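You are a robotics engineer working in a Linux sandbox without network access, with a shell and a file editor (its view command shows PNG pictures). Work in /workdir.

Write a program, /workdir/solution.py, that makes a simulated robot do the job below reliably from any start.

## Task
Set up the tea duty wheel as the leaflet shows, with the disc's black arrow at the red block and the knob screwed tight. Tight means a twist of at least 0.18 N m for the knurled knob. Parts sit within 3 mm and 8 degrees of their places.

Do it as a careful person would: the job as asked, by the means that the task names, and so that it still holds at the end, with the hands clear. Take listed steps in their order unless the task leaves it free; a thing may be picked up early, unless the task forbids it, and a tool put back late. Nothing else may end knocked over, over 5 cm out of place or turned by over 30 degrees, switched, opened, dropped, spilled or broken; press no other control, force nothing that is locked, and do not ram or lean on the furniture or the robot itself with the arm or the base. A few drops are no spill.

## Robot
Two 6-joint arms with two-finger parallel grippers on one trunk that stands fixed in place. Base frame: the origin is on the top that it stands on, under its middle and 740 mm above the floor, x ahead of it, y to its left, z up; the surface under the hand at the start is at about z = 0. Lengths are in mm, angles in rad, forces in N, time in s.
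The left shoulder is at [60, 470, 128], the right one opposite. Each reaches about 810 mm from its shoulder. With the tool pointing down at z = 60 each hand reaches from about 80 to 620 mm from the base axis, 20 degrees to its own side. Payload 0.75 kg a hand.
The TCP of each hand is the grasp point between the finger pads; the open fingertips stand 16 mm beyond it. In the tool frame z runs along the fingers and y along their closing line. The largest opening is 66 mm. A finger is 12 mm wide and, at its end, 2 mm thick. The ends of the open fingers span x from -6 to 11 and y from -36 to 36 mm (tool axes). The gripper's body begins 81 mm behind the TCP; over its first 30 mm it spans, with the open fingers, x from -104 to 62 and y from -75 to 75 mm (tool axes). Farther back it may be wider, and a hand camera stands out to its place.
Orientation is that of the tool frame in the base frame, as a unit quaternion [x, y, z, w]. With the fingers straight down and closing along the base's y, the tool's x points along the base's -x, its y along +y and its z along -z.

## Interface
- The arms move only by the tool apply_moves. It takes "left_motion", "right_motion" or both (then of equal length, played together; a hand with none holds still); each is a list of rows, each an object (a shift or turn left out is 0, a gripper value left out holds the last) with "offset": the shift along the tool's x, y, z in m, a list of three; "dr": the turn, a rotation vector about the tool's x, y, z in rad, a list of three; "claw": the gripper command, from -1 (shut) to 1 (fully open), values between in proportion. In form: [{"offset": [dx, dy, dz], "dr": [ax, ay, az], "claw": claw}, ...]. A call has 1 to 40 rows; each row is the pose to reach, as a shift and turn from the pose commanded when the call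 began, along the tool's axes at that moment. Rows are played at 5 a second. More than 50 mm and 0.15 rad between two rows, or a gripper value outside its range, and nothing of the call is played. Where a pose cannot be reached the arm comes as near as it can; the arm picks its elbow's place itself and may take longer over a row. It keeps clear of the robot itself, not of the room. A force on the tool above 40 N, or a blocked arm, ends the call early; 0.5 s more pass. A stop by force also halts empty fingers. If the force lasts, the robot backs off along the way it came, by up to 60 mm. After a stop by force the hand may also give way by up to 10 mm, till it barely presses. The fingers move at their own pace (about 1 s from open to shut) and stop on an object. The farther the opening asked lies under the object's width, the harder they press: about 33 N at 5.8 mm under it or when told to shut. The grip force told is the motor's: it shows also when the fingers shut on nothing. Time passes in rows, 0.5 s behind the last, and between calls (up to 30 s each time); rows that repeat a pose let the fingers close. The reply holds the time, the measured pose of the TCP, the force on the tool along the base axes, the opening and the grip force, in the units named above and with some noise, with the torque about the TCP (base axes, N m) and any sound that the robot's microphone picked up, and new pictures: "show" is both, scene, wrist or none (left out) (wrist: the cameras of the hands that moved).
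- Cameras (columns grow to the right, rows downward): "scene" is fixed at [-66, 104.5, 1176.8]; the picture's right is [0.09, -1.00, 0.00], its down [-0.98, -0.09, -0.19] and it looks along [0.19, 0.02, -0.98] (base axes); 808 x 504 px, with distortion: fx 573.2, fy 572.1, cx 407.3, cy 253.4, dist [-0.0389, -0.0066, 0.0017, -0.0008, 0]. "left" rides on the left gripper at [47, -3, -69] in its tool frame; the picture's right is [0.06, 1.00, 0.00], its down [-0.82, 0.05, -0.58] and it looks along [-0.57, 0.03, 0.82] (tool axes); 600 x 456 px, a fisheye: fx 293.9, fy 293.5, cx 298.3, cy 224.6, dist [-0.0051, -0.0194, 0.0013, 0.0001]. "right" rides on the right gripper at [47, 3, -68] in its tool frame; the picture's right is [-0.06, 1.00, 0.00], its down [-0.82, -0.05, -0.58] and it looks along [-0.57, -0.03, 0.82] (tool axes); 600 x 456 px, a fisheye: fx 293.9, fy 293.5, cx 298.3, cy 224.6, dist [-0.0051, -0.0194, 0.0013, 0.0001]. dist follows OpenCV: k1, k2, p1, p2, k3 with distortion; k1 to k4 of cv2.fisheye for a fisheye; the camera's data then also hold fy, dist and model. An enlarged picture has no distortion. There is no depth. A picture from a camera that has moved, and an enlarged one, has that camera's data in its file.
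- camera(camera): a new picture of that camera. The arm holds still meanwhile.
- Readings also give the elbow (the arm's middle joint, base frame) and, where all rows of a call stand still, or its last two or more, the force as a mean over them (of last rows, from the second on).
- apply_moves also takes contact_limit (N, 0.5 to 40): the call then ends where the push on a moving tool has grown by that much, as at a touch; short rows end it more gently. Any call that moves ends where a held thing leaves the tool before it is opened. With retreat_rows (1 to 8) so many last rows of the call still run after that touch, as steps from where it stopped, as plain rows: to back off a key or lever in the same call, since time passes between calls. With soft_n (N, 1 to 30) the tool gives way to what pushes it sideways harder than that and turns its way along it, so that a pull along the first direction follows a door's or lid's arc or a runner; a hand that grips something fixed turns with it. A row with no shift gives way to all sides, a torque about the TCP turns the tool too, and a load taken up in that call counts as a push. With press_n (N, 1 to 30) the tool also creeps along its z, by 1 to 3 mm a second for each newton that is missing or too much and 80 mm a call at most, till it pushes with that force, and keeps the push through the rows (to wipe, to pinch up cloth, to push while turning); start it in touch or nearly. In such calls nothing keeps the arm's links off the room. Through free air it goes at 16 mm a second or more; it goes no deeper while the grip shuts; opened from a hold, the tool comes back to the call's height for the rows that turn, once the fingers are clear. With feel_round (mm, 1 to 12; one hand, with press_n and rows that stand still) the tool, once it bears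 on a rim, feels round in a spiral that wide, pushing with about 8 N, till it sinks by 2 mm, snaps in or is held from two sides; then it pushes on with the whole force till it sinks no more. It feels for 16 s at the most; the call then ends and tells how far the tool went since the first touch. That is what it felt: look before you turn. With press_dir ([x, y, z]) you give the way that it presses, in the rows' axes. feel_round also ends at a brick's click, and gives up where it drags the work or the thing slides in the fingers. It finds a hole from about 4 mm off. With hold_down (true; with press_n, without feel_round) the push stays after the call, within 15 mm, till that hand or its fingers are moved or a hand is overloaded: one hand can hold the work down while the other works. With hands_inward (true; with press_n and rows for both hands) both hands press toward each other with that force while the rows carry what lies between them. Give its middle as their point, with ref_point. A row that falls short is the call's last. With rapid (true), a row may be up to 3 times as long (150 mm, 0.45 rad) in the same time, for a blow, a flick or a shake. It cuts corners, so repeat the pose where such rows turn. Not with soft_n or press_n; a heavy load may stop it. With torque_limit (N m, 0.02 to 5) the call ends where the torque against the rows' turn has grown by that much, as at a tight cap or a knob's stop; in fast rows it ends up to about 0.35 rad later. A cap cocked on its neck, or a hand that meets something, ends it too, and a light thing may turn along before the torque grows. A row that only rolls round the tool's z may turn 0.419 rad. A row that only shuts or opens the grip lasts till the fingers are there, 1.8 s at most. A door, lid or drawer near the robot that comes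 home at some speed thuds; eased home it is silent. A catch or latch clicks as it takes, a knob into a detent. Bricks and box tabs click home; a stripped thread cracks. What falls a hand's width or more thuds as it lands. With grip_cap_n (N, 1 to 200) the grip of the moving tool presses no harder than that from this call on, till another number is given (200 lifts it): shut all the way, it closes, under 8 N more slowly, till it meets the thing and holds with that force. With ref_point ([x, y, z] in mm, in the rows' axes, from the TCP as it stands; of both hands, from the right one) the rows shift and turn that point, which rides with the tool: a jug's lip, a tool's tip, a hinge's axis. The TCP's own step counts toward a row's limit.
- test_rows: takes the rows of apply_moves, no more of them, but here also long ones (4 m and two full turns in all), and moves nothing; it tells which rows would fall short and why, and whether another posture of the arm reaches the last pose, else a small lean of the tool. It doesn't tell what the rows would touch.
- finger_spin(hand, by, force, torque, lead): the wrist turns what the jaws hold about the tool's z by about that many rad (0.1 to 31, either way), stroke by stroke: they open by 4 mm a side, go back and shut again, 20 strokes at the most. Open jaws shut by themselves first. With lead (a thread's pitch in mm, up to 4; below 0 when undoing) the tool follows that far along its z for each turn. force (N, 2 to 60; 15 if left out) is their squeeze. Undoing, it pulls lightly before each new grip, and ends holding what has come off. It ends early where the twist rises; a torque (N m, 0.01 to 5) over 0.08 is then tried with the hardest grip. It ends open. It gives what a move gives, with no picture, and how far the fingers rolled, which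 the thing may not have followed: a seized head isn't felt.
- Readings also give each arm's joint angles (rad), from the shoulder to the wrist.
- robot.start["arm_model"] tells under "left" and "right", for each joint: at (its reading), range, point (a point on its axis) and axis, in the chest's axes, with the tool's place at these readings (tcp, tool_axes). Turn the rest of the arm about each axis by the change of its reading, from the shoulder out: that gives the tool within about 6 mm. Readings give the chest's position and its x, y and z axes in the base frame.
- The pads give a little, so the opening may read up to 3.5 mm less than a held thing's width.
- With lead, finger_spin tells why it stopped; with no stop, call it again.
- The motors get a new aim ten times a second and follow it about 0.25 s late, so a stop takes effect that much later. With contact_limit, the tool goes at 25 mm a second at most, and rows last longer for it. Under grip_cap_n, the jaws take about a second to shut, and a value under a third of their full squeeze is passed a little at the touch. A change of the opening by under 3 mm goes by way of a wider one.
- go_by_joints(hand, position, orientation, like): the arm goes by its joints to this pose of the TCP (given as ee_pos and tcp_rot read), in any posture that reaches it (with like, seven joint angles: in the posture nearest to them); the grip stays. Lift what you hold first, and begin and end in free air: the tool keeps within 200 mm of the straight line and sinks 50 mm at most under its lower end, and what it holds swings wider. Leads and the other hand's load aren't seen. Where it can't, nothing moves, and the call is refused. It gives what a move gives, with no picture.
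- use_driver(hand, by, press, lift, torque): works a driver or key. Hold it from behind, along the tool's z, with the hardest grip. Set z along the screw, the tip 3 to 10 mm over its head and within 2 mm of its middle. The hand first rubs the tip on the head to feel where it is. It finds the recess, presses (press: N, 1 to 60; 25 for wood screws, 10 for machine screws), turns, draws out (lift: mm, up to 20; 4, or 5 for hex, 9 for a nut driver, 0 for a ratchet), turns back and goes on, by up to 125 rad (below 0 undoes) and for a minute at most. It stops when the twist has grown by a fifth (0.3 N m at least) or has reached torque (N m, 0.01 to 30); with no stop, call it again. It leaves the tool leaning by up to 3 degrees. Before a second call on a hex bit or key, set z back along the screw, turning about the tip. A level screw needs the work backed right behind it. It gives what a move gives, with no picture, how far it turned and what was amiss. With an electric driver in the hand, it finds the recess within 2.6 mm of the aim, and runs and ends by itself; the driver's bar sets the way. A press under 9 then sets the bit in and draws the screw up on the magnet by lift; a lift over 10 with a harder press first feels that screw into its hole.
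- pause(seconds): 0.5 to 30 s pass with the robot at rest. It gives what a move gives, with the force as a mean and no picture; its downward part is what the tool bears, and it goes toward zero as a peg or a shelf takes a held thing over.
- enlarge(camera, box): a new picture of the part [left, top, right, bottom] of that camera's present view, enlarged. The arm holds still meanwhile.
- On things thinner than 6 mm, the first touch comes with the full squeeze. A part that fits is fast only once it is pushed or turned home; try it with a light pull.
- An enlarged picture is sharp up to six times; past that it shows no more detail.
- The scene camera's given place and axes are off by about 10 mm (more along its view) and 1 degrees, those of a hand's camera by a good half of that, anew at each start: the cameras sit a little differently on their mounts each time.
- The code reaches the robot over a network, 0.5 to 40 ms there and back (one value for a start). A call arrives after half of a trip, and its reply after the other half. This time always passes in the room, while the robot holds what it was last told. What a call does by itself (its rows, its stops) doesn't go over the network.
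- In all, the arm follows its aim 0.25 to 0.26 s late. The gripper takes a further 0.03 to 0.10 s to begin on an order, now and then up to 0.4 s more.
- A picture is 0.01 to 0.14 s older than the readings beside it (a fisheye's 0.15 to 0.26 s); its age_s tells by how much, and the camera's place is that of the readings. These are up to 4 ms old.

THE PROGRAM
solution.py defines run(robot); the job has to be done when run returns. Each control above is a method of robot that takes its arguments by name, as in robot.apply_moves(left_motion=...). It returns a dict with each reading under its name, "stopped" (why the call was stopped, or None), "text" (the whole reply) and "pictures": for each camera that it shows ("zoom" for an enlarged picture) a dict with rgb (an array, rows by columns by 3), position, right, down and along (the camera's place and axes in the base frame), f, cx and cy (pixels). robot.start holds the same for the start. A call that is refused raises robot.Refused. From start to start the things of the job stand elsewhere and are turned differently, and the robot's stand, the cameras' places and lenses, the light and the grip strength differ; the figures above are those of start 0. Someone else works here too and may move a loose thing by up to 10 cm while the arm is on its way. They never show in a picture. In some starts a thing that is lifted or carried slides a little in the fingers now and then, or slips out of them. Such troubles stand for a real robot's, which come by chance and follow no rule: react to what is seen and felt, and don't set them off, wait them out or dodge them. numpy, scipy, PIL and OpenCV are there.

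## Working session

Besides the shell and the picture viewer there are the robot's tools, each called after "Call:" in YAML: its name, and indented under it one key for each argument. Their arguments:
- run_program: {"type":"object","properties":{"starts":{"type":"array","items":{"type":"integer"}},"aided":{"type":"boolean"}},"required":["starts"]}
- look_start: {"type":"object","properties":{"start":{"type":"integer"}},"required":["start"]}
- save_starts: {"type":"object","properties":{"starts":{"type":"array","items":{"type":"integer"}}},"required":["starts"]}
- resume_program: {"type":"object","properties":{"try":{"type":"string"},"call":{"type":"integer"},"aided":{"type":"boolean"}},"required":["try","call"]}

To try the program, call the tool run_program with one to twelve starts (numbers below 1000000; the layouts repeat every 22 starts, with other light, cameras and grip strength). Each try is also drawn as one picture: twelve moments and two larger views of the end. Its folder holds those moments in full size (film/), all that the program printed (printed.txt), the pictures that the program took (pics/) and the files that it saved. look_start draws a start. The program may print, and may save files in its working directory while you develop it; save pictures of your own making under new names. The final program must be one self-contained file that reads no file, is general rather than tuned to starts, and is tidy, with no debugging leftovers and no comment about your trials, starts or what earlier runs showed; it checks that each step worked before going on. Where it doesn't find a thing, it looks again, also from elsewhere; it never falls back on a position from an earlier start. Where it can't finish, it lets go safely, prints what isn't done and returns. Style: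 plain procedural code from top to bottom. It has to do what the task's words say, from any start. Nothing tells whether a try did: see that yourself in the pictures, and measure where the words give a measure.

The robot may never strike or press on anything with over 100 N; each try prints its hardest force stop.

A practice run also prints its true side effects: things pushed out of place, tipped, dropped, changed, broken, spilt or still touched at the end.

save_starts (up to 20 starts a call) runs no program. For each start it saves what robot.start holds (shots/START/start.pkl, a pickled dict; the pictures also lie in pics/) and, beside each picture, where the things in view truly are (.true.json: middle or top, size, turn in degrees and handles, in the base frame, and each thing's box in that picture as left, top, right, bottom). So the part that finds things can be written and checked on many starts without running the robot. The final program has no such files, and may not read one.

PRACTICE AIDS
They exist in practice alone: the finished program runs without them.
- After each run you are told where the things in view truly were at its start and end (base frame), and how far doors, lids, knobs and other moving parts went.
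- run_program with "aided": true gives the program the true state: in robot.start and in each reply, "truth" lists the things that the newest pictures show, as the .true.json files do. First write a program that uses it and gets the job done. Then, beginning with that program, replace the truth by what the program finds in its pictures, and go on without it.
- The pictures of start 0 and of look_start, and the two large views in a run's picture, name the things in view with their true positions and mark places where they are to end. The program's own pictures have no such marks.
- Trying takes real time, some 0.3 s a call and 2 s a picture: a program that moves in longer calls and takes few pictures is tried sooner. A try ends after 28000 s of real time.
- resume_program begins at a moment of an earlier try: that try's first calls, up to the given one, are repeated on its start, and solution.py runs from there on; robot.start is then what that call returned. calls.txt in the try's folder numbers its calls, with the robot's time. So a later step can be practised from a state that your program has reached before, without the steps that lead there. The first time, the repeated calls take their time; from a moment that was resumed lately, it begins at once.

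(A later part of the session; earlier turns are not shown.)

View /tmp/o.png

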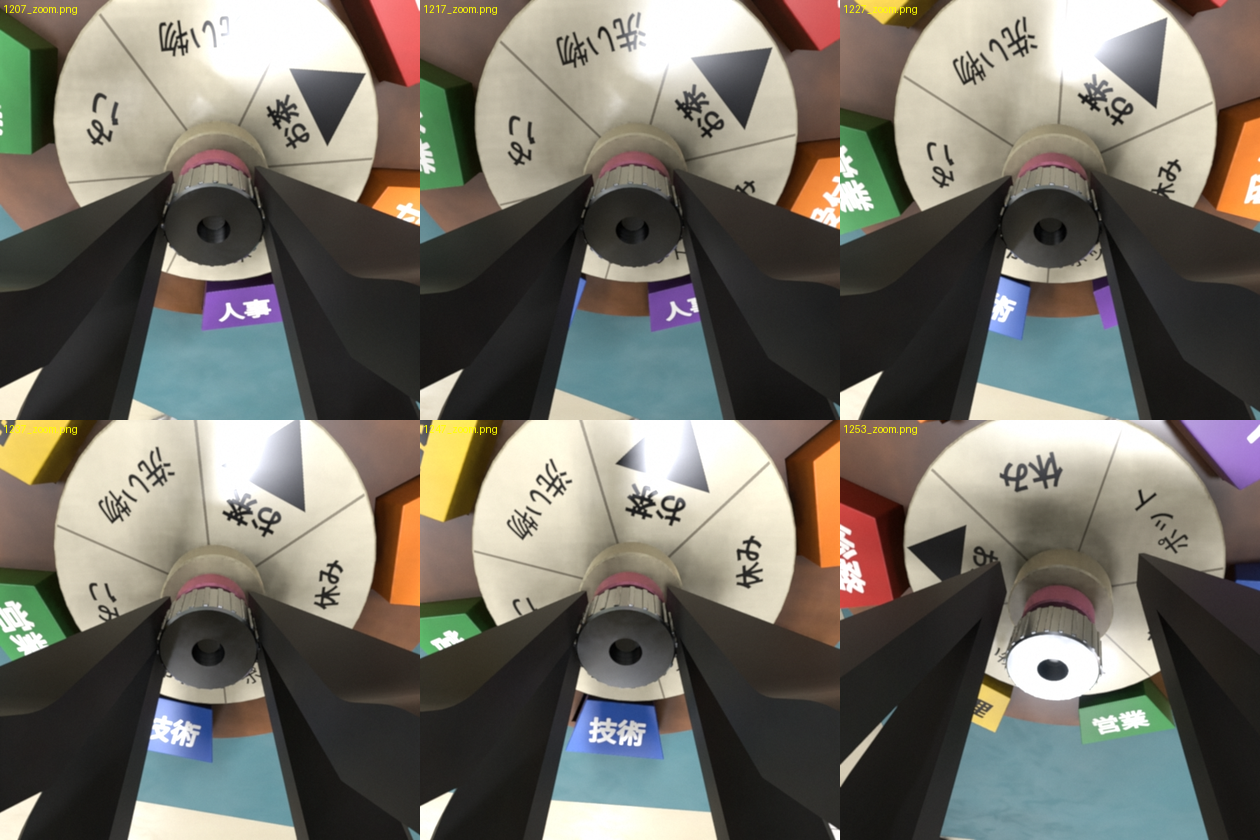

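```bash
cd /workdir && ls . src dev runs && wc -l src/*.py && cat src/a_head.py src/b_motion.py
```

```text
.:
dev
mk
pics
py
runs
shots
solution.py
src
start0

dev:
cal.pkl
cal0.pkl
cal11.pkl
cal14.pkl
cal19.pkl
cal31.pkl
cal4.pkl
cal6.pkl
cal8.pkl
calobs.pkl
exlib.py
fit0.py
hook.py
kin.py
ld.py
mont.py
off.py
parts.pkl
rp.py
truth.pkl
vis.py

runs:
002_start2
003_start9
004_start9
005_start9
006_start2
007_start0
008_start11
008_start14
008_start19
008_start31
008_start4
008_start6
008_start8
009_start2
010_start2
011_start2
012_start2
012_start5
013_start2
014_start2
015_start2
016_start2
017_start2

src:
a_head.py
b_motion.py
c_view.py
d_find.py
e_plan.py
f_handle.py
g_main.py
  196 src/a_head.py
  167 src/b_motion.py
  379 src/c_view.py
  235 src/d_find.py
  148 src/e_plan.py
  187 src/f_handle.py
   62 src/g_main.py
 1374 total
"""Set up the tea duty wheel: six name blocks, spacer, disc, washer and knob.

Each arm first calibrates itself and its hand camera on the wheel base. Parts are found in the hand
cameras' pictures by fitting their outlines, and are measured again in the fingers before they go in.
Poses are 4 x 4 matrices in the base frame; lengths are in mm.
"""
from itertools import product
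from types import SimpleNamespace

import cv2
import numpy as np
from numpy.linalg import inv, norm
from scipy.ndimage import gaussian_filter1d
from scipy.optimize import least_squares
from scipy.spatial.transform import Rotation

DEG = np.pi / 180
X, Y, Z = np.eye(3)

# The leaflet: pockets counter-clockwise from the one nearest the robot, and the order of the steps.
POCKET_ORDER = ["red", "yellow", "green", "blue", "purple", "orange"]
BLOCK_STEPS = ["green", "yellow", "red", "orange", "purple", "blue"]
POST_STEPS = ["spacer", "disc", "washer", "knob"]
RINGS = ["spacer", "washer", "knob"]

# The base has its origin in the middle of its top face, a part in the middle of its body.
BOARD_TOP = 10.0
BASE_TOP = 26.0
BASE_RADIUS = 105.0
BASE_CHAMFER = 2.1
POST_HEIGHT = 49.0
POCKET_CORNERS = np.array([[63.4, -17.6, 0], [94.3, -26.5, 0], [94.3, 26.5, 0], [63.4, 17.6, 0]])
POCKET_MIDDLE = 78.85
POCKET_DEPTH = 8.0
BLOCK_HEIGHT = 25.0
BLOCK_CORNERS = np.array([[x, y, z] for z in (12.5, -11.2) for x, y in [(-26, -15), (26, -15), (17.3, 15), (-17.3, 15)]])
BLOCK_FACES = np.array([[0, 1, 2, 3], [7, 6, 5, 4], [1, 0, 4, 5], [2, 1, 5, 6], [3, 2, 6, 7], [0, 3, 7, 4]])
BLOCK_NORMALS = np.array([Z, -Z, -Y, [0.96, 0.28, 0], Y, [-0.96, 0.28, 0]])
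ROUND_PARTS = {"spacer": (16.0, 10.0), "disc": (18.0, 18.0), "washer": (12.0, 9.0), "knob": (12.3, 17.0)}
HOLE_RADIUS = 4.4
DISC_RADIUS = 58.0
DISC_FACE = -3.0
ARROW_RADIUS = 42.0
LEAFLET_SIDE = 170.0
LEAFLET_TOP = 280.0

# Colours in the chroma plane (log R/G, log B/G): hue and its tolerance in degrees, and the least saturation.
COLOURS = {"red": (-6, 16, 0.25), "yellow": (-85, 15, 0.42), "green": (219, 18, 0.3), "blue": (130, 19, 0.25),
           "purple": (60, 22, 0.2), "orange": (-54, 15, 0.42), "washer": (18, 18, 0.2)}
WOOD_SATURATION = 0.75
BOARD_CHROMA = np.array([-0.23, 0.0])

WIDEST_OPENING = 66.0
FINGER_TIP = np.array([3.0, 0, 16.2])
APPROACH = 45.0
SLACK = np.array([1, 4, 4, 1, 2, 1]) / 1000
JOINTS = [0, 1, 3, 4, 5, 6]


class Setback(Exception):
    """A step went wrong and has to be taken up again."""


# ---------------------------------------------------------------- geometry

def pose(rotation=np.eye(3), position=(0, 0, 0)):
    """A pose, or a stack of poses, from rotation matrices and positions."""
    result = np.zeros(np.broadcast_shapes(np.shape(rotation)[:-2], np.shape(position)[:-1]) + (4, 4))
    result[..., :3, :3] = rotation
    result[..., :3, 3] = position
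    result[..., 3, 3] = 1
    return result


def shift(vector):
    return pose(position=vector)


def turn(vector):
    return pose(Rotation.from_rotvec(vector).as_matrix())


def align(start, end):
    """The shortest turn that takes one direction to another."""
    axis = np.cross(start, end)
    return turn(unit(axis) * np.arctan2(norm(axis), start @ end))


def nudge(step):
    """The pose given by a rotation vector followed by a position."""
    return shift(step[..., 3:]) @ turn(step[..., :3])


def difference(start, end):
    """Rotation vector and position of one pose in the frame of another."""
    change = inv(start) @ end
    return np.r_[Rotation.from_matrix(change[:3, :3]).as_rotvec(), change[:3, 3]]


def transform(frame, points):
    return np.asarray(points) @ np.swapaxes(frame[..., :3, :3], -1, -2) + frame[..., None, :3, 3]


def unit(vectors):
    return vectors / (norm(vectors, axis=-1, keepdims=True) + 1e-9)


def wrap(angle, period=2 * np.pi):
    return (angle + period / 2) % period - period / 2


def heading(frame):
    return np.arctan2(frame[1, 0], frame[0, 0])


def tilt(frame):
    return np.arccos(np.clip(frame[..., 2, 2], -1, 1))


def circle(radius, height, count=16):
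    angles = np.arange(count) * 2 * np.pi / count
    return np.c_[radius * np.cos(angles), radius * np.sin(angles), np.full(count, height)]


def hand_down(position, yaw, pitch=0.0, roll=0.0):
    """A tool pose with the fingers down; at zero yaw they close along the base's y."""
    return shift(position) @ turn(Z * yaw) @ turn(Y * (np.pi + pitch)) @ turn(X * roll)


# ---------------------------------------------------------------- kinematics

def forward(arm, joints, with_jacobian=False):
    frame, points, axes = np.eye(4), [], []
    for point, axis, angle in zip(arm.joint_points, arm.joint_axes, joints - arm.joints_at):
        points.append(transform(frame, [point])[0])
        axes.append(frame[:3, :3] @ axis)
        rotation = cv2.Rodrigues(axis * angle)[0]
        frame = frame @ pose(rotation, point - rotation @ point)
    tool = frame @ arm.tool_at
    if with_jacobian:
        return tool, np.hstack([axes, np.cross(axes, tool[:3, 3] - np.array(points))]).T
    return tool


def inverse(arm, tool):
    """The elbow-up joint angles for a tool pose."""
    wrist = tool[:3, 3] - 200 * tool[:3, 2] - arm.joint_points[0]
    azimuth, yaw = np.arctan2(wrist[1], wrist[0]), np.arctan2(-tool[0, 1], tool[1, 1])
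    sense = arm.joint_axes[0, 2]
    joints = np.array([azimuth * sense, 0.3, 1.4, 0, 1.5, (azimuth - yaw) * sense])
    for _ in range(30):
        reached, jacobian = forward(arm, joints, True)
        error = (difference(reached, tool).reshape(2, 3) @ reached[:3, :3].T).ravel()
        step = np.linalg.lstsq(jacobian, error, rcond=None)[0]
        joints += step * min(1, 0.4 / (abs(step).max() + 1e-9))
        if abs(step).max() < 1e-6:
            break
    return wrap(joints)


def tool_pose(arm):
    """Where the tool truly is: the reading, corrected by the calibrated joint offsets."""
    return forward(arm, arm.joints + arm.offsets)


def joints_for(arm, tool):
    """The joint readings at which the tool truly has this pose."""
    return wrap(inverse(arm, tool) - arm.offsets)


def read_pose(reply, side):
    return pose(Rotation.from_quat(reply[side + "_tcp_rot"]).as_matrix(), reply[side + "_ee_pos"])


def camera_pose(picture):
    axes = np.array([picture["right"], picture["down"], picture["along"]], float).T
    return pose(Rotation.from_matrix(axes).as_matrix(), picture["position"])


def make_arm(robot, side, world):
    start = robot.start
    model, chest = start["arm_model"][side], np.array(start["chest position"])
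    tool_axes = Rotation.from_matrix(np.array(model["tool_axes"]).T).as_matrix()
    given_mount = inv(read_pose(start, side)) @ camera_pose(start["pictures"][side])
    arm = SimpleNamespace(
        robot=robot, world=world, side=side, sign=1 if side == "left" else -1,
        joint_points=np.array(model["point"])[JOINTS] + chest, joint_axes=unit(np.array(model["axis"])[JOINTS]),
        joints_at=np.array(model["at"])[JOINTS], limits=np.array(model["range"])[JOINTS],
        tool_at=pose(tool_axes, model["tcp"] + chest), lens=start["pictures"][side],
        given_mount=given_mount, mount=given_mount, offsets=np.zeros(6), calibrated=False,
        holding=None)
    take_readings(arm, start)
    lose_aim(arm)
    return arm


# ---------------------------------------------------------------- moving an arm

def lead(arm, joints, directions):
    """How far the soft joints must be aimed beyond these readings, against weight and friction."""
    tool = forward(arm, joints)
    reach = norm((tool[:3, 3] - 200 * tool[:3, 2] - arm.joint_points[0])[:2]) / 1000 - 0.4
    friction = np.array([2, 12 + 30 * reach, 7, 2.5, 3, 3])
    return (0.85 * friction * directions - np.eye(6)[1] * (9 + 56 * reach)) / 1000


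def rows_for(arm, aims):
    start, spin, rows = forward(arm, arm.aim), np.zeros(3), []
    for aim in aims:
        step = difference(start, forward(arm, aim))
        spin = min(step[:3], step[:3] - 2 * np.pi * unit(step[:3]), key=lambda option: norm(option - spin))
        rows.append({"dr": spin.tolist(), "offset": (step[3:] / 1000).tolist()})
    return rows


def aims_for(arm, path):
    """The aims that lead the arm through these joint readings, and the ways its joints last turn."""
    aims, previous, directions = [], arm.joints, arm.directions
    for joints in path:
        turning = abs(joints - previous) > SLACK
        directions, previous = np.where(turning, np.sign(joints - previous), directions), np.where(turning, joints, previous)
        aims.append(joints + arm.extra_lead + lead(arm, joints, directions))
    return aims, directions


def take_readings(arm, reply):
    arm.joints = inverse(arm, read_pose(reply, arm.side))
    arm.opening = reply[arm.side + "_gripper_width"]


def lose_aim(arm):
    """After a call that ended in its own way, take the aim to be where the arm rests."""
    arm.directions, arm.extra_lead = np.zeros(6), np.zeros(6)
    arm.aim = arm.joints + lead(arm, arm.joints, arm.directions)


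def follow(arm, path, touching=False):
    """Move through these joint readings. In free air, learn from where the arm comes to rest."""
    aims, arm.directions = aims_for(arm, path)
    steps = [arm.aim]
    for aim in aims:
        change = difference(forward(arm, steps[-1]), forward(arm, aim))
        count = int(max(abs(aim - steps[-1]).max() / 0.125, norm(change[:3]) / 0.13, norm(change[3:]) / 35)) + 1
        steps += list(np.linspace(steps[-1], aim, count + 1)[1:])
    steps = steps[1:] + [steps[-1]] * 3
    for first in range(0, len(steps), 24):
        chunk = steps[first:first + 24]
        reply = arm.robot.apply_moves(**{arm.side + "_motion": rows_for(arm, chunk)})
        take_readings(arm, reply)
        arm.aim = chunk[-1]
        if reply["stopped"] or "out of reach" in reply["text"]:
            lose_aim(arm)
            raise Setback(f"the {arm.side} arm stopped: {reply['stopped'] or 'out of reach'}")
    if not touching:
        arm.extra_lead = arm.extra_lead + (path[-1] - arm.joints) / 2


def line_path(arm, start, end):
    change = difference(start, end)
    count = int(max(norm(change[3:]) / 8, norm(change[:3]) / 0.1)) + 1
    return [joints_for(arm, start @ nudge(change * (step + 1) / count)) for step in range(count)]


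def glide(arm, goal, touching=False):
    follow(arm, line_path(arm, tool_pose(arm), goal), touching)


def rise(arm, height, touching=False):
    glide(arm, shift(Z * height) @ tool_pose(arm), touching)


def in_range(arm, tool, least_elbow=0.45):
    joints = joints_for(arm, tool)
    return (joints[2] > least_elbow and (joints > arm.limits[:, 0] + 0.07).all() and (joints < arm.limits[:, 1] - 0.07).all()
            and abs(joints[3]) < 1.5 and norm(difference(forward(arm, joints + arm.offsets), tool)) < 0.01)


def hand_points(opening):
    """Points on the fingers and on the underside of the gripper's body, in the tool frame."""
    fingers = [[x, side * (opening / 2 + y), z] for side in (-1, 1) for front, back, thickness, z in
               [(9, -2, 2, 16.2), (11, -6, 8, 5), (13, -12, 16, -10), (18, -20, 32, -40)]
               for x in (front, back) for y in (0, thickness)]
    body = [[x, y, -76] for x in (-104, -50, 0, 62) for y in (-60, 0, 60)] + [[0, -75, -76], [0, 75, -76], [55, 0, -58]]
    return np.array(fingers + body, float)


def lifted_clear(arm, tool):
    """The pose, raised if need be until hand and load pass over everything on the table."""
    points, radius = hand_points(arm.opening), 35
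    if arm.holding:
        points = np.vstack([points, transform(arm.holding.pose, body_points(arm.holding.name))])
        radius = DISC_RADIUS if arm.holding.name == "disc" else radius
    gap = norm((transform(tool, [FINGER_TIP])[0] - arm.world.base[:3, 3])[:2]) - radius
    floor = np.interp(gap, [17, 42], [100, 66])
    return shift(Z * max(0, floor - transform(tool, points)[:, 2].min())) @ tool


def sweep_path(arm, start, end):
    """From one pose to another by the joints, over the things on the table."""
    first, last = joints_for(arm, start) + arm.offsets, joints_for(arm, end) + arm.offsets
    count = int(max(norm(end[:3, 3] - start[:3, 3]) / 25, abs(last - first).max() / 0.12)) + 1
    poses = []
    for share in np.linspace(0, 1, count + 1):
        tool = forward(arm, first + (last - first) * share)
        tool[2, 3] = start[2, 3] + (end[2, 3] - start[2, 3]) * share
        poses.append(lifted_clear(arm, tool))
    if not all(in_range(arm, tool, 0.33) for tool in poses[1:]):
        return None
    return line_path(arm, start, poses[0]) + [joints_for(arm, tool) for tool in poses[1:]] + line_path(arm, poses[-1], end)


def home_pose(arm):
    return hand_down([290, 240 * arm.sign, 190], -45 * DEG * arm.sign)


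def permitted(arm, path):
    """Whether the robot itself would play this path to its end."""
    aims = aims_for(arm, path)[0]
    tested = [aims[round(k)] for k in np.linspace(0, len(aims) - 1, min(len(aims), 40))]
    return "every row is in reach" in arm.robot.test_rows(**{arm.side + "_motion": rows_for(arm, tested)})["text"]


def route(arm, goal, beyond=None):
    """A path to the goal, from which the straight way on to a pose beyond is open too; else None."""
    ends = [goal] if beyond is None else [goal, beyond]
    if not all(in_range(arm, end) for end in ends):
        return None
    for stops in ([tool_pose(arm), goal], [tool_pose(arm), home_pose(arm), goal]):
        legs = [sweep_path(arm, start, end) for start, end in zip(stops, stops[1:])]
        if None not in legs and permitted(arm, sum(legs, []) + line_path(arm, goal, ends[-1])):
            return sum(legs, [])
    return None


def travel(arm, goals):
    """Go to the first of these poses that can be reached, and return it."""
    for goal in goals:
        path = route(arm, goal)
        if path:
            follow(arm, path)
            return goal
    raise Setback(f"the {arm.side} arm finds no way to where it should go")


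def park(arm):
    travel(arm, [hand_down([290, y * arm.sign, 290], -20 * DEG * arm.sign) for y in (400, 350)])


def bring_into_play(arm):
    """Only one arm at a time works over the board."""
    if arm.world.active is not arm:
        park(arm.world.active)
    arm.world.active = arm


def set_opening(arm, opening):
    claw = float(np.clip(2 * opening / WIDEST_OPENING - 1, -1, 1))
    reply = arm.robot.apply_moves(**{arm.side + "_motion": [{"claw": claw}] * 3})
    take_readings(arm, reply)
    if reply["stopped"]:
        lose_aim(arm)
```

```bash
cd /workdir && cat src/c_view.py
```

```text
# ---------------------------------------------------------------- pictures

def posed(arm, view):
    """The view with the true poses of tool and camera, as the arm's calibration has them."""
    tool = forward(arm, view.joints + arm.offsets)
    return SimpleNamespace(**{**vars(view), "tool": tool, "camera": tool @ arm.mount})


def make_view(arm, picture):
    """A picture as a pinhole view with logarithmic colours; free marks the pixels that show the table."""
    rgb, focal, centre = picture["rgb"], picture["f"], (picture["cx"], picture["cy"])
    valid = np.ones(rgb.shape[:2], np.uint8)
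    if picture.get("model") == "fisheye":
        valid = cv2.circle(valid * 0, (round(centre[0]), round(centre[1])), 292, 1, -1)
        lens = np.array([[focal, 0, centre[0]], [0, picture["fy"], centre[1]], [0, 0, 1]])
        centre = (480, 370)
        pinhole = np.array([[focal, 0, centre[0]], [0, focal, centre[1]], [0, 0, 1]])
        maps = cv2.fisheye.initUndistortRectifyMap(
            lens, np.array(picture["dist"], float), np.eye(3), pinhole, (960, 560), cv2.CV_32FC1)
        rgb = cv2.remap(rgb, *maps, cv2.INTER_CUBIC, borderMode=cv2.BORDER_REPLICATE)
        valid = cv2.remap(valid, *maps, cv2.INTER_NEAREST)
    view = posed(arm, SimpleNamespace(image=np.log(rgb.astype(np.float32) + 8), focal=focal, centre=np.array(centre),
                                       joints=arm.joints, free=valid))
    fingers = [transform(view.tool, finger_points(arm.opening, side)) for side in (-1, 1)]
    return without(view, fingers, 1.0 if arm.calibrated else 8.0)


def hold_still(arm):
    """Pictures are older than the readings, so the arm must have come to rest."""
    take_readings(arm, arm.robot.pause(seconds=0.5))


def take_view(arm):
    hold_still(arm)
    return make_view(arm, arm.robot.camera(camera=arm.side)["pictures"][arm.side])


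def take_closeup(arm, point, radius):
    """An enlarged view of what lies within the radius of a point."""
    hold_still(arm)
    lens = arm.lens
    seen = transform(inv(tool_pose(arm) @ arm.mount), [point])[0]
    middle = lens["f"] * np.arctan2(norm(seen[:2]), seen[2]) * unit(seen[:2]) + [lens["cx"], lens["cy"]]
    size = np.array(lens["rgb"].shape[1::-1])
    half = np.clip(lens["f"] * radius / norm(seen), 50, 200)
    middle = np.clip(middle, half, size - half)
    box = [int(value) for value in np.r_[middle - half, middle + half]]
    return make_view(arm, arm.robot.enlarge(camera=arm.side, box=box)["pictures"]["zoom"])


def finger_points(opening, side):
    """Corners of the convex hull of one finger, in the tool frame."""
    corners = np.array([[8.8, 0, 16.2], [-1.8, 0, 16.2], [8.8, 1.5, 16.2], [-26, 6, -52], [18, 28, -34], [0, 70, -45]])
    return (corners + Y * opening / 2) * [1, side, 1]


def project(view, points):
    seen = transform(inv(view.camera), points)
    return view.focal * seen[..., :2] / np.maximum(seen[..., 2:], 1.0) + view.centre


def pixels_per_mm(view, point):
    return view.focal / max(transform(inv(view.camera), [point])[0, 2], 30)


def sample(image, pixels):
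    grid = np.ascontiguousarray(pixels, np.float32).reshape(len(pixels), -1, 2)
    values = cv2.remap(image, grid, None, cv2.INTER_LINEAR)
    return values.reshape(pixels.shape[:-1] + image.shape[2:])


def without(view, bodies, margin=1.5):
    """The view with the pixels left out that these convex bodies cover."""
    free = view.free.copy()
    for body in bodies:
        grown = (body[:, None] + margin * np.vstack([np.eye(3), -np.eye(3)])).reshape(-1, 3)
        if transform(inv(view.camera), grown)[:, 2].max() > 10:
            cv2.fillConvexPoly(free, cv2.convexHull(project(view, grown).round().astype(np.int32)), 0)
    return SimpleNamespace(**{**vars(view), "free": free})


def chroma(image):
    return image[..., [0, 2]] - image[..., 1:2]


# ---------------------------------------------------------------- outlines of the things

BRIGHTER = np.full(3, 1 / 3)
REDDER = np.array([1.0, -1, 0])
ANY_CHANGE = np.zeros(3)


def edges_between(start, end, spacing, contrast):
    """Rows of point, direction and contrast along a line.

    The contrast weighs the colour channels on the line's left against those on its right.
    """
    steps = np.linspace(0, 1, int(norm(end - start) / spacing) + 2)[1:-1]
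    return np.array([np.r_[start + (end - start) * step, unit(end - start), contrast] for step in steps])


def edges_round(radius, height, count, contrast):
    outward = circle(1, 0, count)
    return np.hstack([circle(radius, height, count), np.cross(Z, outward), np.tile(contrast, (count, 1))])


def pocket_edges(index):
    corners = transform(turn(Z * index * 60 * DEG), POCKET_CORNERS)
    return np.vstack([edges_between(corners[k - 1], corners[k], 2.5, -BRIGHTER) for k in range(4)])


POCKET_EDGES = [pocket_edges(index) for index in range(6)]


def seat(name):
    """Where a part belongs, in the frame of the base."""
    if name in POCKET_ORDER:
        return (turn(Z * POCKET_ORDER.index(name) * 60 * DEG) @ shift([POCKET_MIDDLE, 0, BLOCK_HEIGHT / 2 - POCKET_DEPTH])
                @ turn(Z * 90 * DEG))
    heights = [ROUND_PARTS[part][1] for part in POST_STEPS[:POST_STEPS.index(name) + 1]]
    return shift(Z * (sum(heights) - heights[-1] / 2))


def behind_parts(points, eye, placed):
    """Which points of the base the placed parts hide from the eye."""
    hidden = np.zeros(len(points), bool)
    for name in placed:
        body = transform(seat(name), body_points(name))
        heights = np.linspace(max(body[:, 2].min(), 0), body[:, 2].max(), 5)
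        shares = (heights - points[:, 2:]) / (eye[2] - points[:, 2:])
        x, y, _ = transform(inv(seat(name)), points[:, None] + shares[..., None] * (eye - points)[:, None]).T
        if name in POCKET_ORDER:
            inside = (abs(y) < 16.5) & (abs(x) < 23.2 - 0.29 * y)
        else:
            inside = np.hypot(x, y) < norm(body[:, :2], axis=1).max() + 1.5
        hidden |= (inside.T & (shares > 0)).any(1)
    return hidden


def base_edges(eye, placed):
    """The rim and the mouths of the empty pockets, as seen from the eye; in a full wheel, the blocks' tops."""
    rim = edges_round(BASE_RADIUS - BASE_CHAMFER, 0, 180, REDDER)
    outward = unit(rim[:, :3])
    chamfer_seen = ((eye - rim[:, :3]) * (outward + Z)).sum(1) > 0
    rim[:, :3] += chamfer_seen[:, None] * (outward - Z) * BASE_CHAMFER
    wall_seen = ((eye - rim[:, :3]) * outward).sum(1) > 0
    pockets = [edges for edges, name in zip(POCKET_EDGES, POCKET_ORDER) if name not in placed]
    if not pockets:
        for name in POCKET_ORDER:
            corners = transform(seat(name), BLOCK_CORNERS[:4])
            pockets += [edges_between(corners[k - 1], corners[k], 5, ANY_CHANGE) for k in range(4)]
    edges = np.vstack([rim[~wall_seen]] + pockets)
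    return edges[~behind_parts(edges[:, :3], eye, placed)]


def body_points(name):
    """Corners of a part's convex hull, in its own frame."""
    if name in POCKET_ORDER:
        return BLOCK_CORNERS
    radius, height = ROUND_PARTS[name]
    if name == "disc":
        return np.vstack([circle(radius, height / 2), circle(DISC_RADIUS, DISC_FACE), circle(DISC_RADIUS, -height / 2)])
    return np.vstack([circle(radius, height / 2), circle(radius, -height / 2)])


def face_edges(name, count):
    """The circles on top of a round part."""
    radius, height = ROUND_PARTS[name]
    edges = [edges_round(radius, height / 2, count, ANY_CHANGE), edges_round(HOLE_RADIUS, height / 2, count // 2, ANY_CHANGE)]
    if name == "disc":
        edges.append(edges_round(DISC_RADIUS, DISC_FACE, 2 * count, ANY_CHANGE))
    return np.vstack(edges)


def block_edges(name, eye):
    """The edges of the faces that the eye sees; on the silhouette the block's colour must end."""
    facing = (unit(eye - BLOCK_CORNERS[BLOCK_FACES].mean(1)) * BLOCK_NORMALS).sum(1)
    sides = {(face[k - 1], face[k]) for face in BLOCK_FACES[facing > 0.03] for k in range(4)}
    red, blue = np.cos(COLOURS[name][0] * DEG), np.sin(COLOURS[name][0] * DEG)
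    return np.vstack([edges_between(BLOCK_CORNERS[a], BLOCK_CORNERS[b], 1.5, ANY_CHANGE if (b, a) in sides else [red, -red - blue, blue])
                      for a, b in sorted(sides) if a < b or (b, a) not in sides])


def part_edges(name, eye):
    """The edges of a part that show from the eye, in the part's frame."""
    if name in POCKET_ORDER:
        return block_edges(name, eye)
    edges = face_edges(name, 60)
    if name in ("spacer", "washer"):
        radius, height = ROUND_PARTS[name]
        foot = edges_round(radius, -height / 2, 60, ANY_CHANGE)
        edges = np.vstack([edges, foot[(unit(eye - foot[:, :3]) * foot[:, :3] * [1, 1, 0]).sum(1) > 0.1 * radius]])
    return edges


# ---------------------------------------------------------------- fitting outlines to pictures

def find_edges(view, frame, edges, reach):
    """Search across each edge, within reach (mm), for the best step in the picture."""
    pixels = project(view, transform(frame, edges[:, :3]))
    along = unit(project(view, transform(frame, edges[:, :3] + 0.1 * edges[:, 3:6])) - pixels)
    outward = np.c_[-along[:, 1], along[:, 0]]
    scale = pixels_per_mm(view, frame[:3, 3])
    spacing = max(0.5, reach * scale / 10)
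    reach = max(2.0, reach * scale)
    count = int(reach / spacing) + 5
    across = np.arange(-count, count + 1) * spacing
    line = pixels[:, None] + across[:, None] * outward[:, None]
    patch = line[:, :, None] + np.linspace(-1, 1, 5)[:, None] * max(2, 0.6 * scale) * along[:, None, None]
    slope = -gaussian_filter1d(sample(view.image, patch).mean(2), 1.6, axis=1, order=1)
    signed = edges[:, 6:].any(1)
    strength = np.where(signed[:, None], np.einsum("nsc,nc->ns", slope, edges[:, 6:]), norm(slope, axis=2) / 2)
    free = sample(view.free, line) > 0
    peaks = (strength >= np.roll(strength, 1, 1)) & (strength > np.roll(strength, -1, 1)) & (abs(across) <= reach) & free
    best = np.argmax(peaks * np.sqrt(np.maximum(strength, 0)) * np.exp(-(across / reach) ** 2), 1).clip(1, 2 * count - 1)
    rows = np.arange(len(edges))
    before, peak, after = (strength[rows, best + k] for k in (-1, 0, 1))
    offset = across[best] + spacing * np.clip((before - after) / np.minimum(2 * (before - 2 * peak + after), -1e-9), -1, 1)
    visible = free[:, count]
    weight = np.clip((peak - 0.004) / 0.015, 0, 1) * peaks[rows, best] * visible
    return SimpleNamespace(view=view, points=edges[:, :3], pixels=pixels + offset[:, None] * outward, outward=outward,
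                           weight=weight, visible=visible, scale=scale)


def edge_errors(found, frame):
    """How far the found edges lie from those of the thing at this pose, in mm."""
    return np.concatenate([((project(f.view, transform(frame, f.points)) - f.pixels) * f.outward).sum(1) / f.scale
                           for f in found])


def fit_pose(views, edges_from, frame, reaches, spread=(0.3, 0.3, 0.3, 20, 20, 20)):
    """Fit a thing's pose to the views; spread is the freedom it has about the given pose, in its own axes.

    The result holds the pose, the share of the visible edges that match, and the number of those.
    """
    prior, stiffness = frame, (0.5 / np.array(spread, float)) ** 2
    for reach in reaches:
        found = [find_edges(view, frame, edges_from((inv(frame) @ view.camera)[:3, 3]), reach) for view in views]
        weight = np.concatenate([f.weight for f in found])
        for softness in (0.5, 0.3, 0.2, 0.2):
            errors = edge_errors(found, frame)
            jacobian = np.array([edge_errors(found, frame @ nudge(1e-4 * step)) - errors for step in np.eye(6)]).T / 1e-4
            trust = weight / (1 + (errors / (softness * reach)) ** 2)
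            pull = jacobian.T @ (trust * errors) + stiffness * difference(prior, frame)
            frame = frame @ nudge(-np.linalg.solve(jacobian.T @ (jacobian * trust[:, None]) + np.diag(stiffness), pull))
    limit = np.concatenate([np.full(len(f.weight), max(0.6 * reaches[-1], 0.8 / f.scale)) for f in found])
    matched = (abs(edge_errors(found, frame)) < limit) & (weight > 0.2)
    visible = sum(f.visible.sum() for f in found)
    return SimpleNamespace(pose=frame, share=matched.sum() / max(visible, 1), count=matched.sum(), found=found,
                           matched=matched, score=matched.sum() - visible / 3)


def direction_field(view, scale, tolerance):
    """Per pixel, the doubled angle of the edges nearby, as a vector that saturates with their contrast."""
    fine = max(1.0, 0.25 * scale)
    smooth = cv2.GaussianBlur(view.image, (0, 0), fine)
    dx, dy = (cv2.Sobel(smooth, cv2.CV_32F, k, 1 - k) * fine / 8 for k in (1, 0))
    field = np.dstack([(dx * dx - dy * dy).sum(2), 2 * (dx * dy).sum(2)])
    field *= (view.free / ((dx * dx + dy * dy).sum(2) + 0.003))[..., None]
    return cv2.GaussianBlur(field, (0, 0), tolerance * scale)


def hunt(views, edges, frames, tolerances, up=Z, keep=150):
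    """Breed the poses whose edges agree best with the views; returns them, the best first."""
    random = np.random.default_rng(0)
    size = norm(edges[:, :2], axis=1).max()
    for stage, tolerance in enumerate(tolerances):
        if stage:
            steps = random.normal(size=(40 * keep, 6)) * tolerance * np.repeat([1.5 / size, 1], 3)
            frames = np.concatenate([frames, np.tile(frames, (40, 1, 1)) @ nudge(steps)])
            frames = frames[frames[:, 2, :3] @ up > 0.4]
        scores = np.zeros(len(frames))
        for view in views:
            field = direction_field(view, pixels_per_mm(view, frames[:, :3, 3].mean(0)), tolerance)
            for first in range(0, len(frames), 5000):
                batch = frames[first:first + 5000]
                pixels = project(view, transform(batch, edges[:, :3]))
                along = unit(project(view, transform(batch, edges[:, :3] + 0.1 * edges[:, 3:6])) - pixels)
                seen = sample(field, pixels)
                agreement = seen[..., 0] * (1 - 2 * along[..., 0] ** 2) - seen[..., 1] * 2 * along[..., 0] * along[..., 1]
                scores[first:first + 5000] += agreement.mean(1)
        frames = frames[np.argsort(-scores)[:keep]]
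    return frames


def scatter(middle, extent, count, lean=0.0):
    """Poses strewn evenly through a box, turned any way about the vertical and leaning by up to the given angle."""
    random = np.random.default_rng(0)
    direction, angle = random.uniform(0, 2 * np.pi, count), random.uniform(0, lean, count)
    leans = np.c_[np.cos(direction), np.sin(direction), np.zeros(count)] * angle[:, None]
    spins = np.outer(random.uniform(0, 2 * np.pi, count), Z)
    return shift(middle + random.uniform(-1, 1, (count, 3)) * extent) @ turn(leans) @ turn(spins)


def renumbered(base, wanted_heading):
    """Of the base's six equal turns, the one nearest to the wanted heading."""
    excess = heading(base) - wanted_heading
    return base @ turn(Z * (wrap(excess, 60 * DEG) - excess))


def hunt_base(view, middle, extent, wanted_heading, placed=()):
    """Fit the base, which is somewhere in a box."""
    rim = edges_round(BASE_RADIUS, -BASE_CHAMFER, 60, REDDER)
    frames = hunt([view], rim, scatter(middle, extent, 15000, 5 * DEG), (5, 3, 2))
    frames = (frames[:, None] @ turn(np.outer(np.arange(0, 60, 2) * DEG, Z))).reshape(-1, 4, 4)
    frames = hunt([view], base_edges(Z * 200, placed if len(placed) > 5 else ())[::3], frames, (2, 1.5, 1))
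    return fit_pose([view], lambda eye: base_edges(eye, placed), renumbered(frames[0], wanted_heading),
                    (4, 2.5, 1.5, 1), (0.1, 0.1, 0.1, 20, 20, 20))


# ---------------------------------------------------------------- calibration on the base

# Shift from the base's middle (y toward the arm), then yaw (toward the arm's side), pitch and roll in degrees.
CALIBRATION_VIEWS = [(0, 0, 105, -90, 0, 0), (-10, 30, 105, 60, 0, 0), (45, 40, 120, 0, 20, 0), (-30, 60, 125, -60, -20, 0),
                     (0, 40, 125, -60, 0, 20), (20, 15, 115, -60, 0, -20), (0, 20, 95, -150, 0, 0), (0, 30, 90, -40, 0, 0),
                     (0, 90, 170, 110, 10, 0), (10, 130, 190, -170, 5, 0)]


def solve_calibration(arms, sightings):
    """Set the joint offsets, camera mounts and base pose that explain the views; returns each view's error."""
    first = sightings[0][1].pose
    first = shift([*first[:2, 3], BASE_TOP]) @ turn(Z * heading(first))
    spread = np.r_[np.tile(np.r_[np.full(6, 2 * DEG), np.full(3, 0.4 * DEG), 4, 4, 7], 2), 1, 100, 100]
    marks = [fit.found[0].points[fit.matched][::8] for _, fit in sightings]
    targets = [project(fit.found[0].view, transform(fit.pose, points)) for (_, fit), points in zip(sightings, marks)]

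    def errors(values):
        for arm, own in zip(arms, values[:24].reshape(2, 12)):
            arm.offsets, arm.mount = own[:6], arm.given_mount @ nudge(own[6:])
        base = arms[0].world.base = first @ nudge(np.r_[0, 0, values[24:], 0])
        result = []
        for (arm, fit), points, target in zip(sightings, marks, targets):
            view = posed(arm, fit.found[0].view)
            result.append((project(view, transform(base, points)) - target).ravel() / fit.found[0].scale)
        return result

    solution = least_squares(lambda values: np.concatenate(errors(values) + [values / spread]), np.zeros(27),
                             x_scale=spread, loss="soft_l1")
    return np.array([np.sqrt(np.mean(error ** 2)) for error in errors(solution.x)])


def find_base(arm, wanted_heading, placed=()):
    """Look for the base from above, from several places if need be."""
    for x, y in [(250, 90), (330, 140), (190, 140)]:
        travel(arm, [hand_down([x, y * arm.sign, z], 0, 5 * DEG) for z in (220, 180)])
        fit = hunt_base(take_view(arm), np.array([240, 0, BASE_TOP]), [160, 160, 25], wanted_heading, placed)
        if fit.share > 0.6 and fit.count > 120:
            return fit
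    raise Setback("the wheel base is not to be seen")


def calibrate(world):
    """The readings are some degrees off the true joints; views of the empty base tell by how much."""
    sightings = []
    for arm in world.arms:
        bring_into_play(arm)
        first = find_base(arm, heading(world.base) if sightings else np.pi)
        world.base = first.pose
        sightings.append((arm, first))
        for x, y, z, yaw, pitch, roll in CALIBRATION_VIEWS:
            goals = [hand_down([*(first.pose[:2, 3] + [x, (y + nearer) * arm.sign]), BASE_TOP + z + 10],
                               yaw * arm.sign * DEG, pitch * DEG, roll * arm.sign * DEG) for nearer in (0, 25, 50, 75, 100)]
            goals = [goal for goal in goals if in_range(arm, goal, 0.6) and route(arm, goal)][:1]
            if goals:
                travel(arm, goals)
                fit = hunt_base(take_view(arm), first.pose[:3, 3], [45, 45, 25], heading(first.pose))
                sightings += [(arm, fit)] * bool(fit.share > 0.6 and fit.count > 120)
    while all(sum(seer is arm for seer, _ in sightings) >= 7 for arm in world.arms):
        errors = solve_calibration(world.arms, sightings)
        if errors.max() < 1.2:
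            for arm in world.arms:
                arm.calibrated = True
            return
        del sightings[np.argmax(errors)]
    for arm in world.arms:
        arm.offsets, arm.mount = np.zeros(6), arm.given_mount
    raise Setback("the views of the base do not agree")
```

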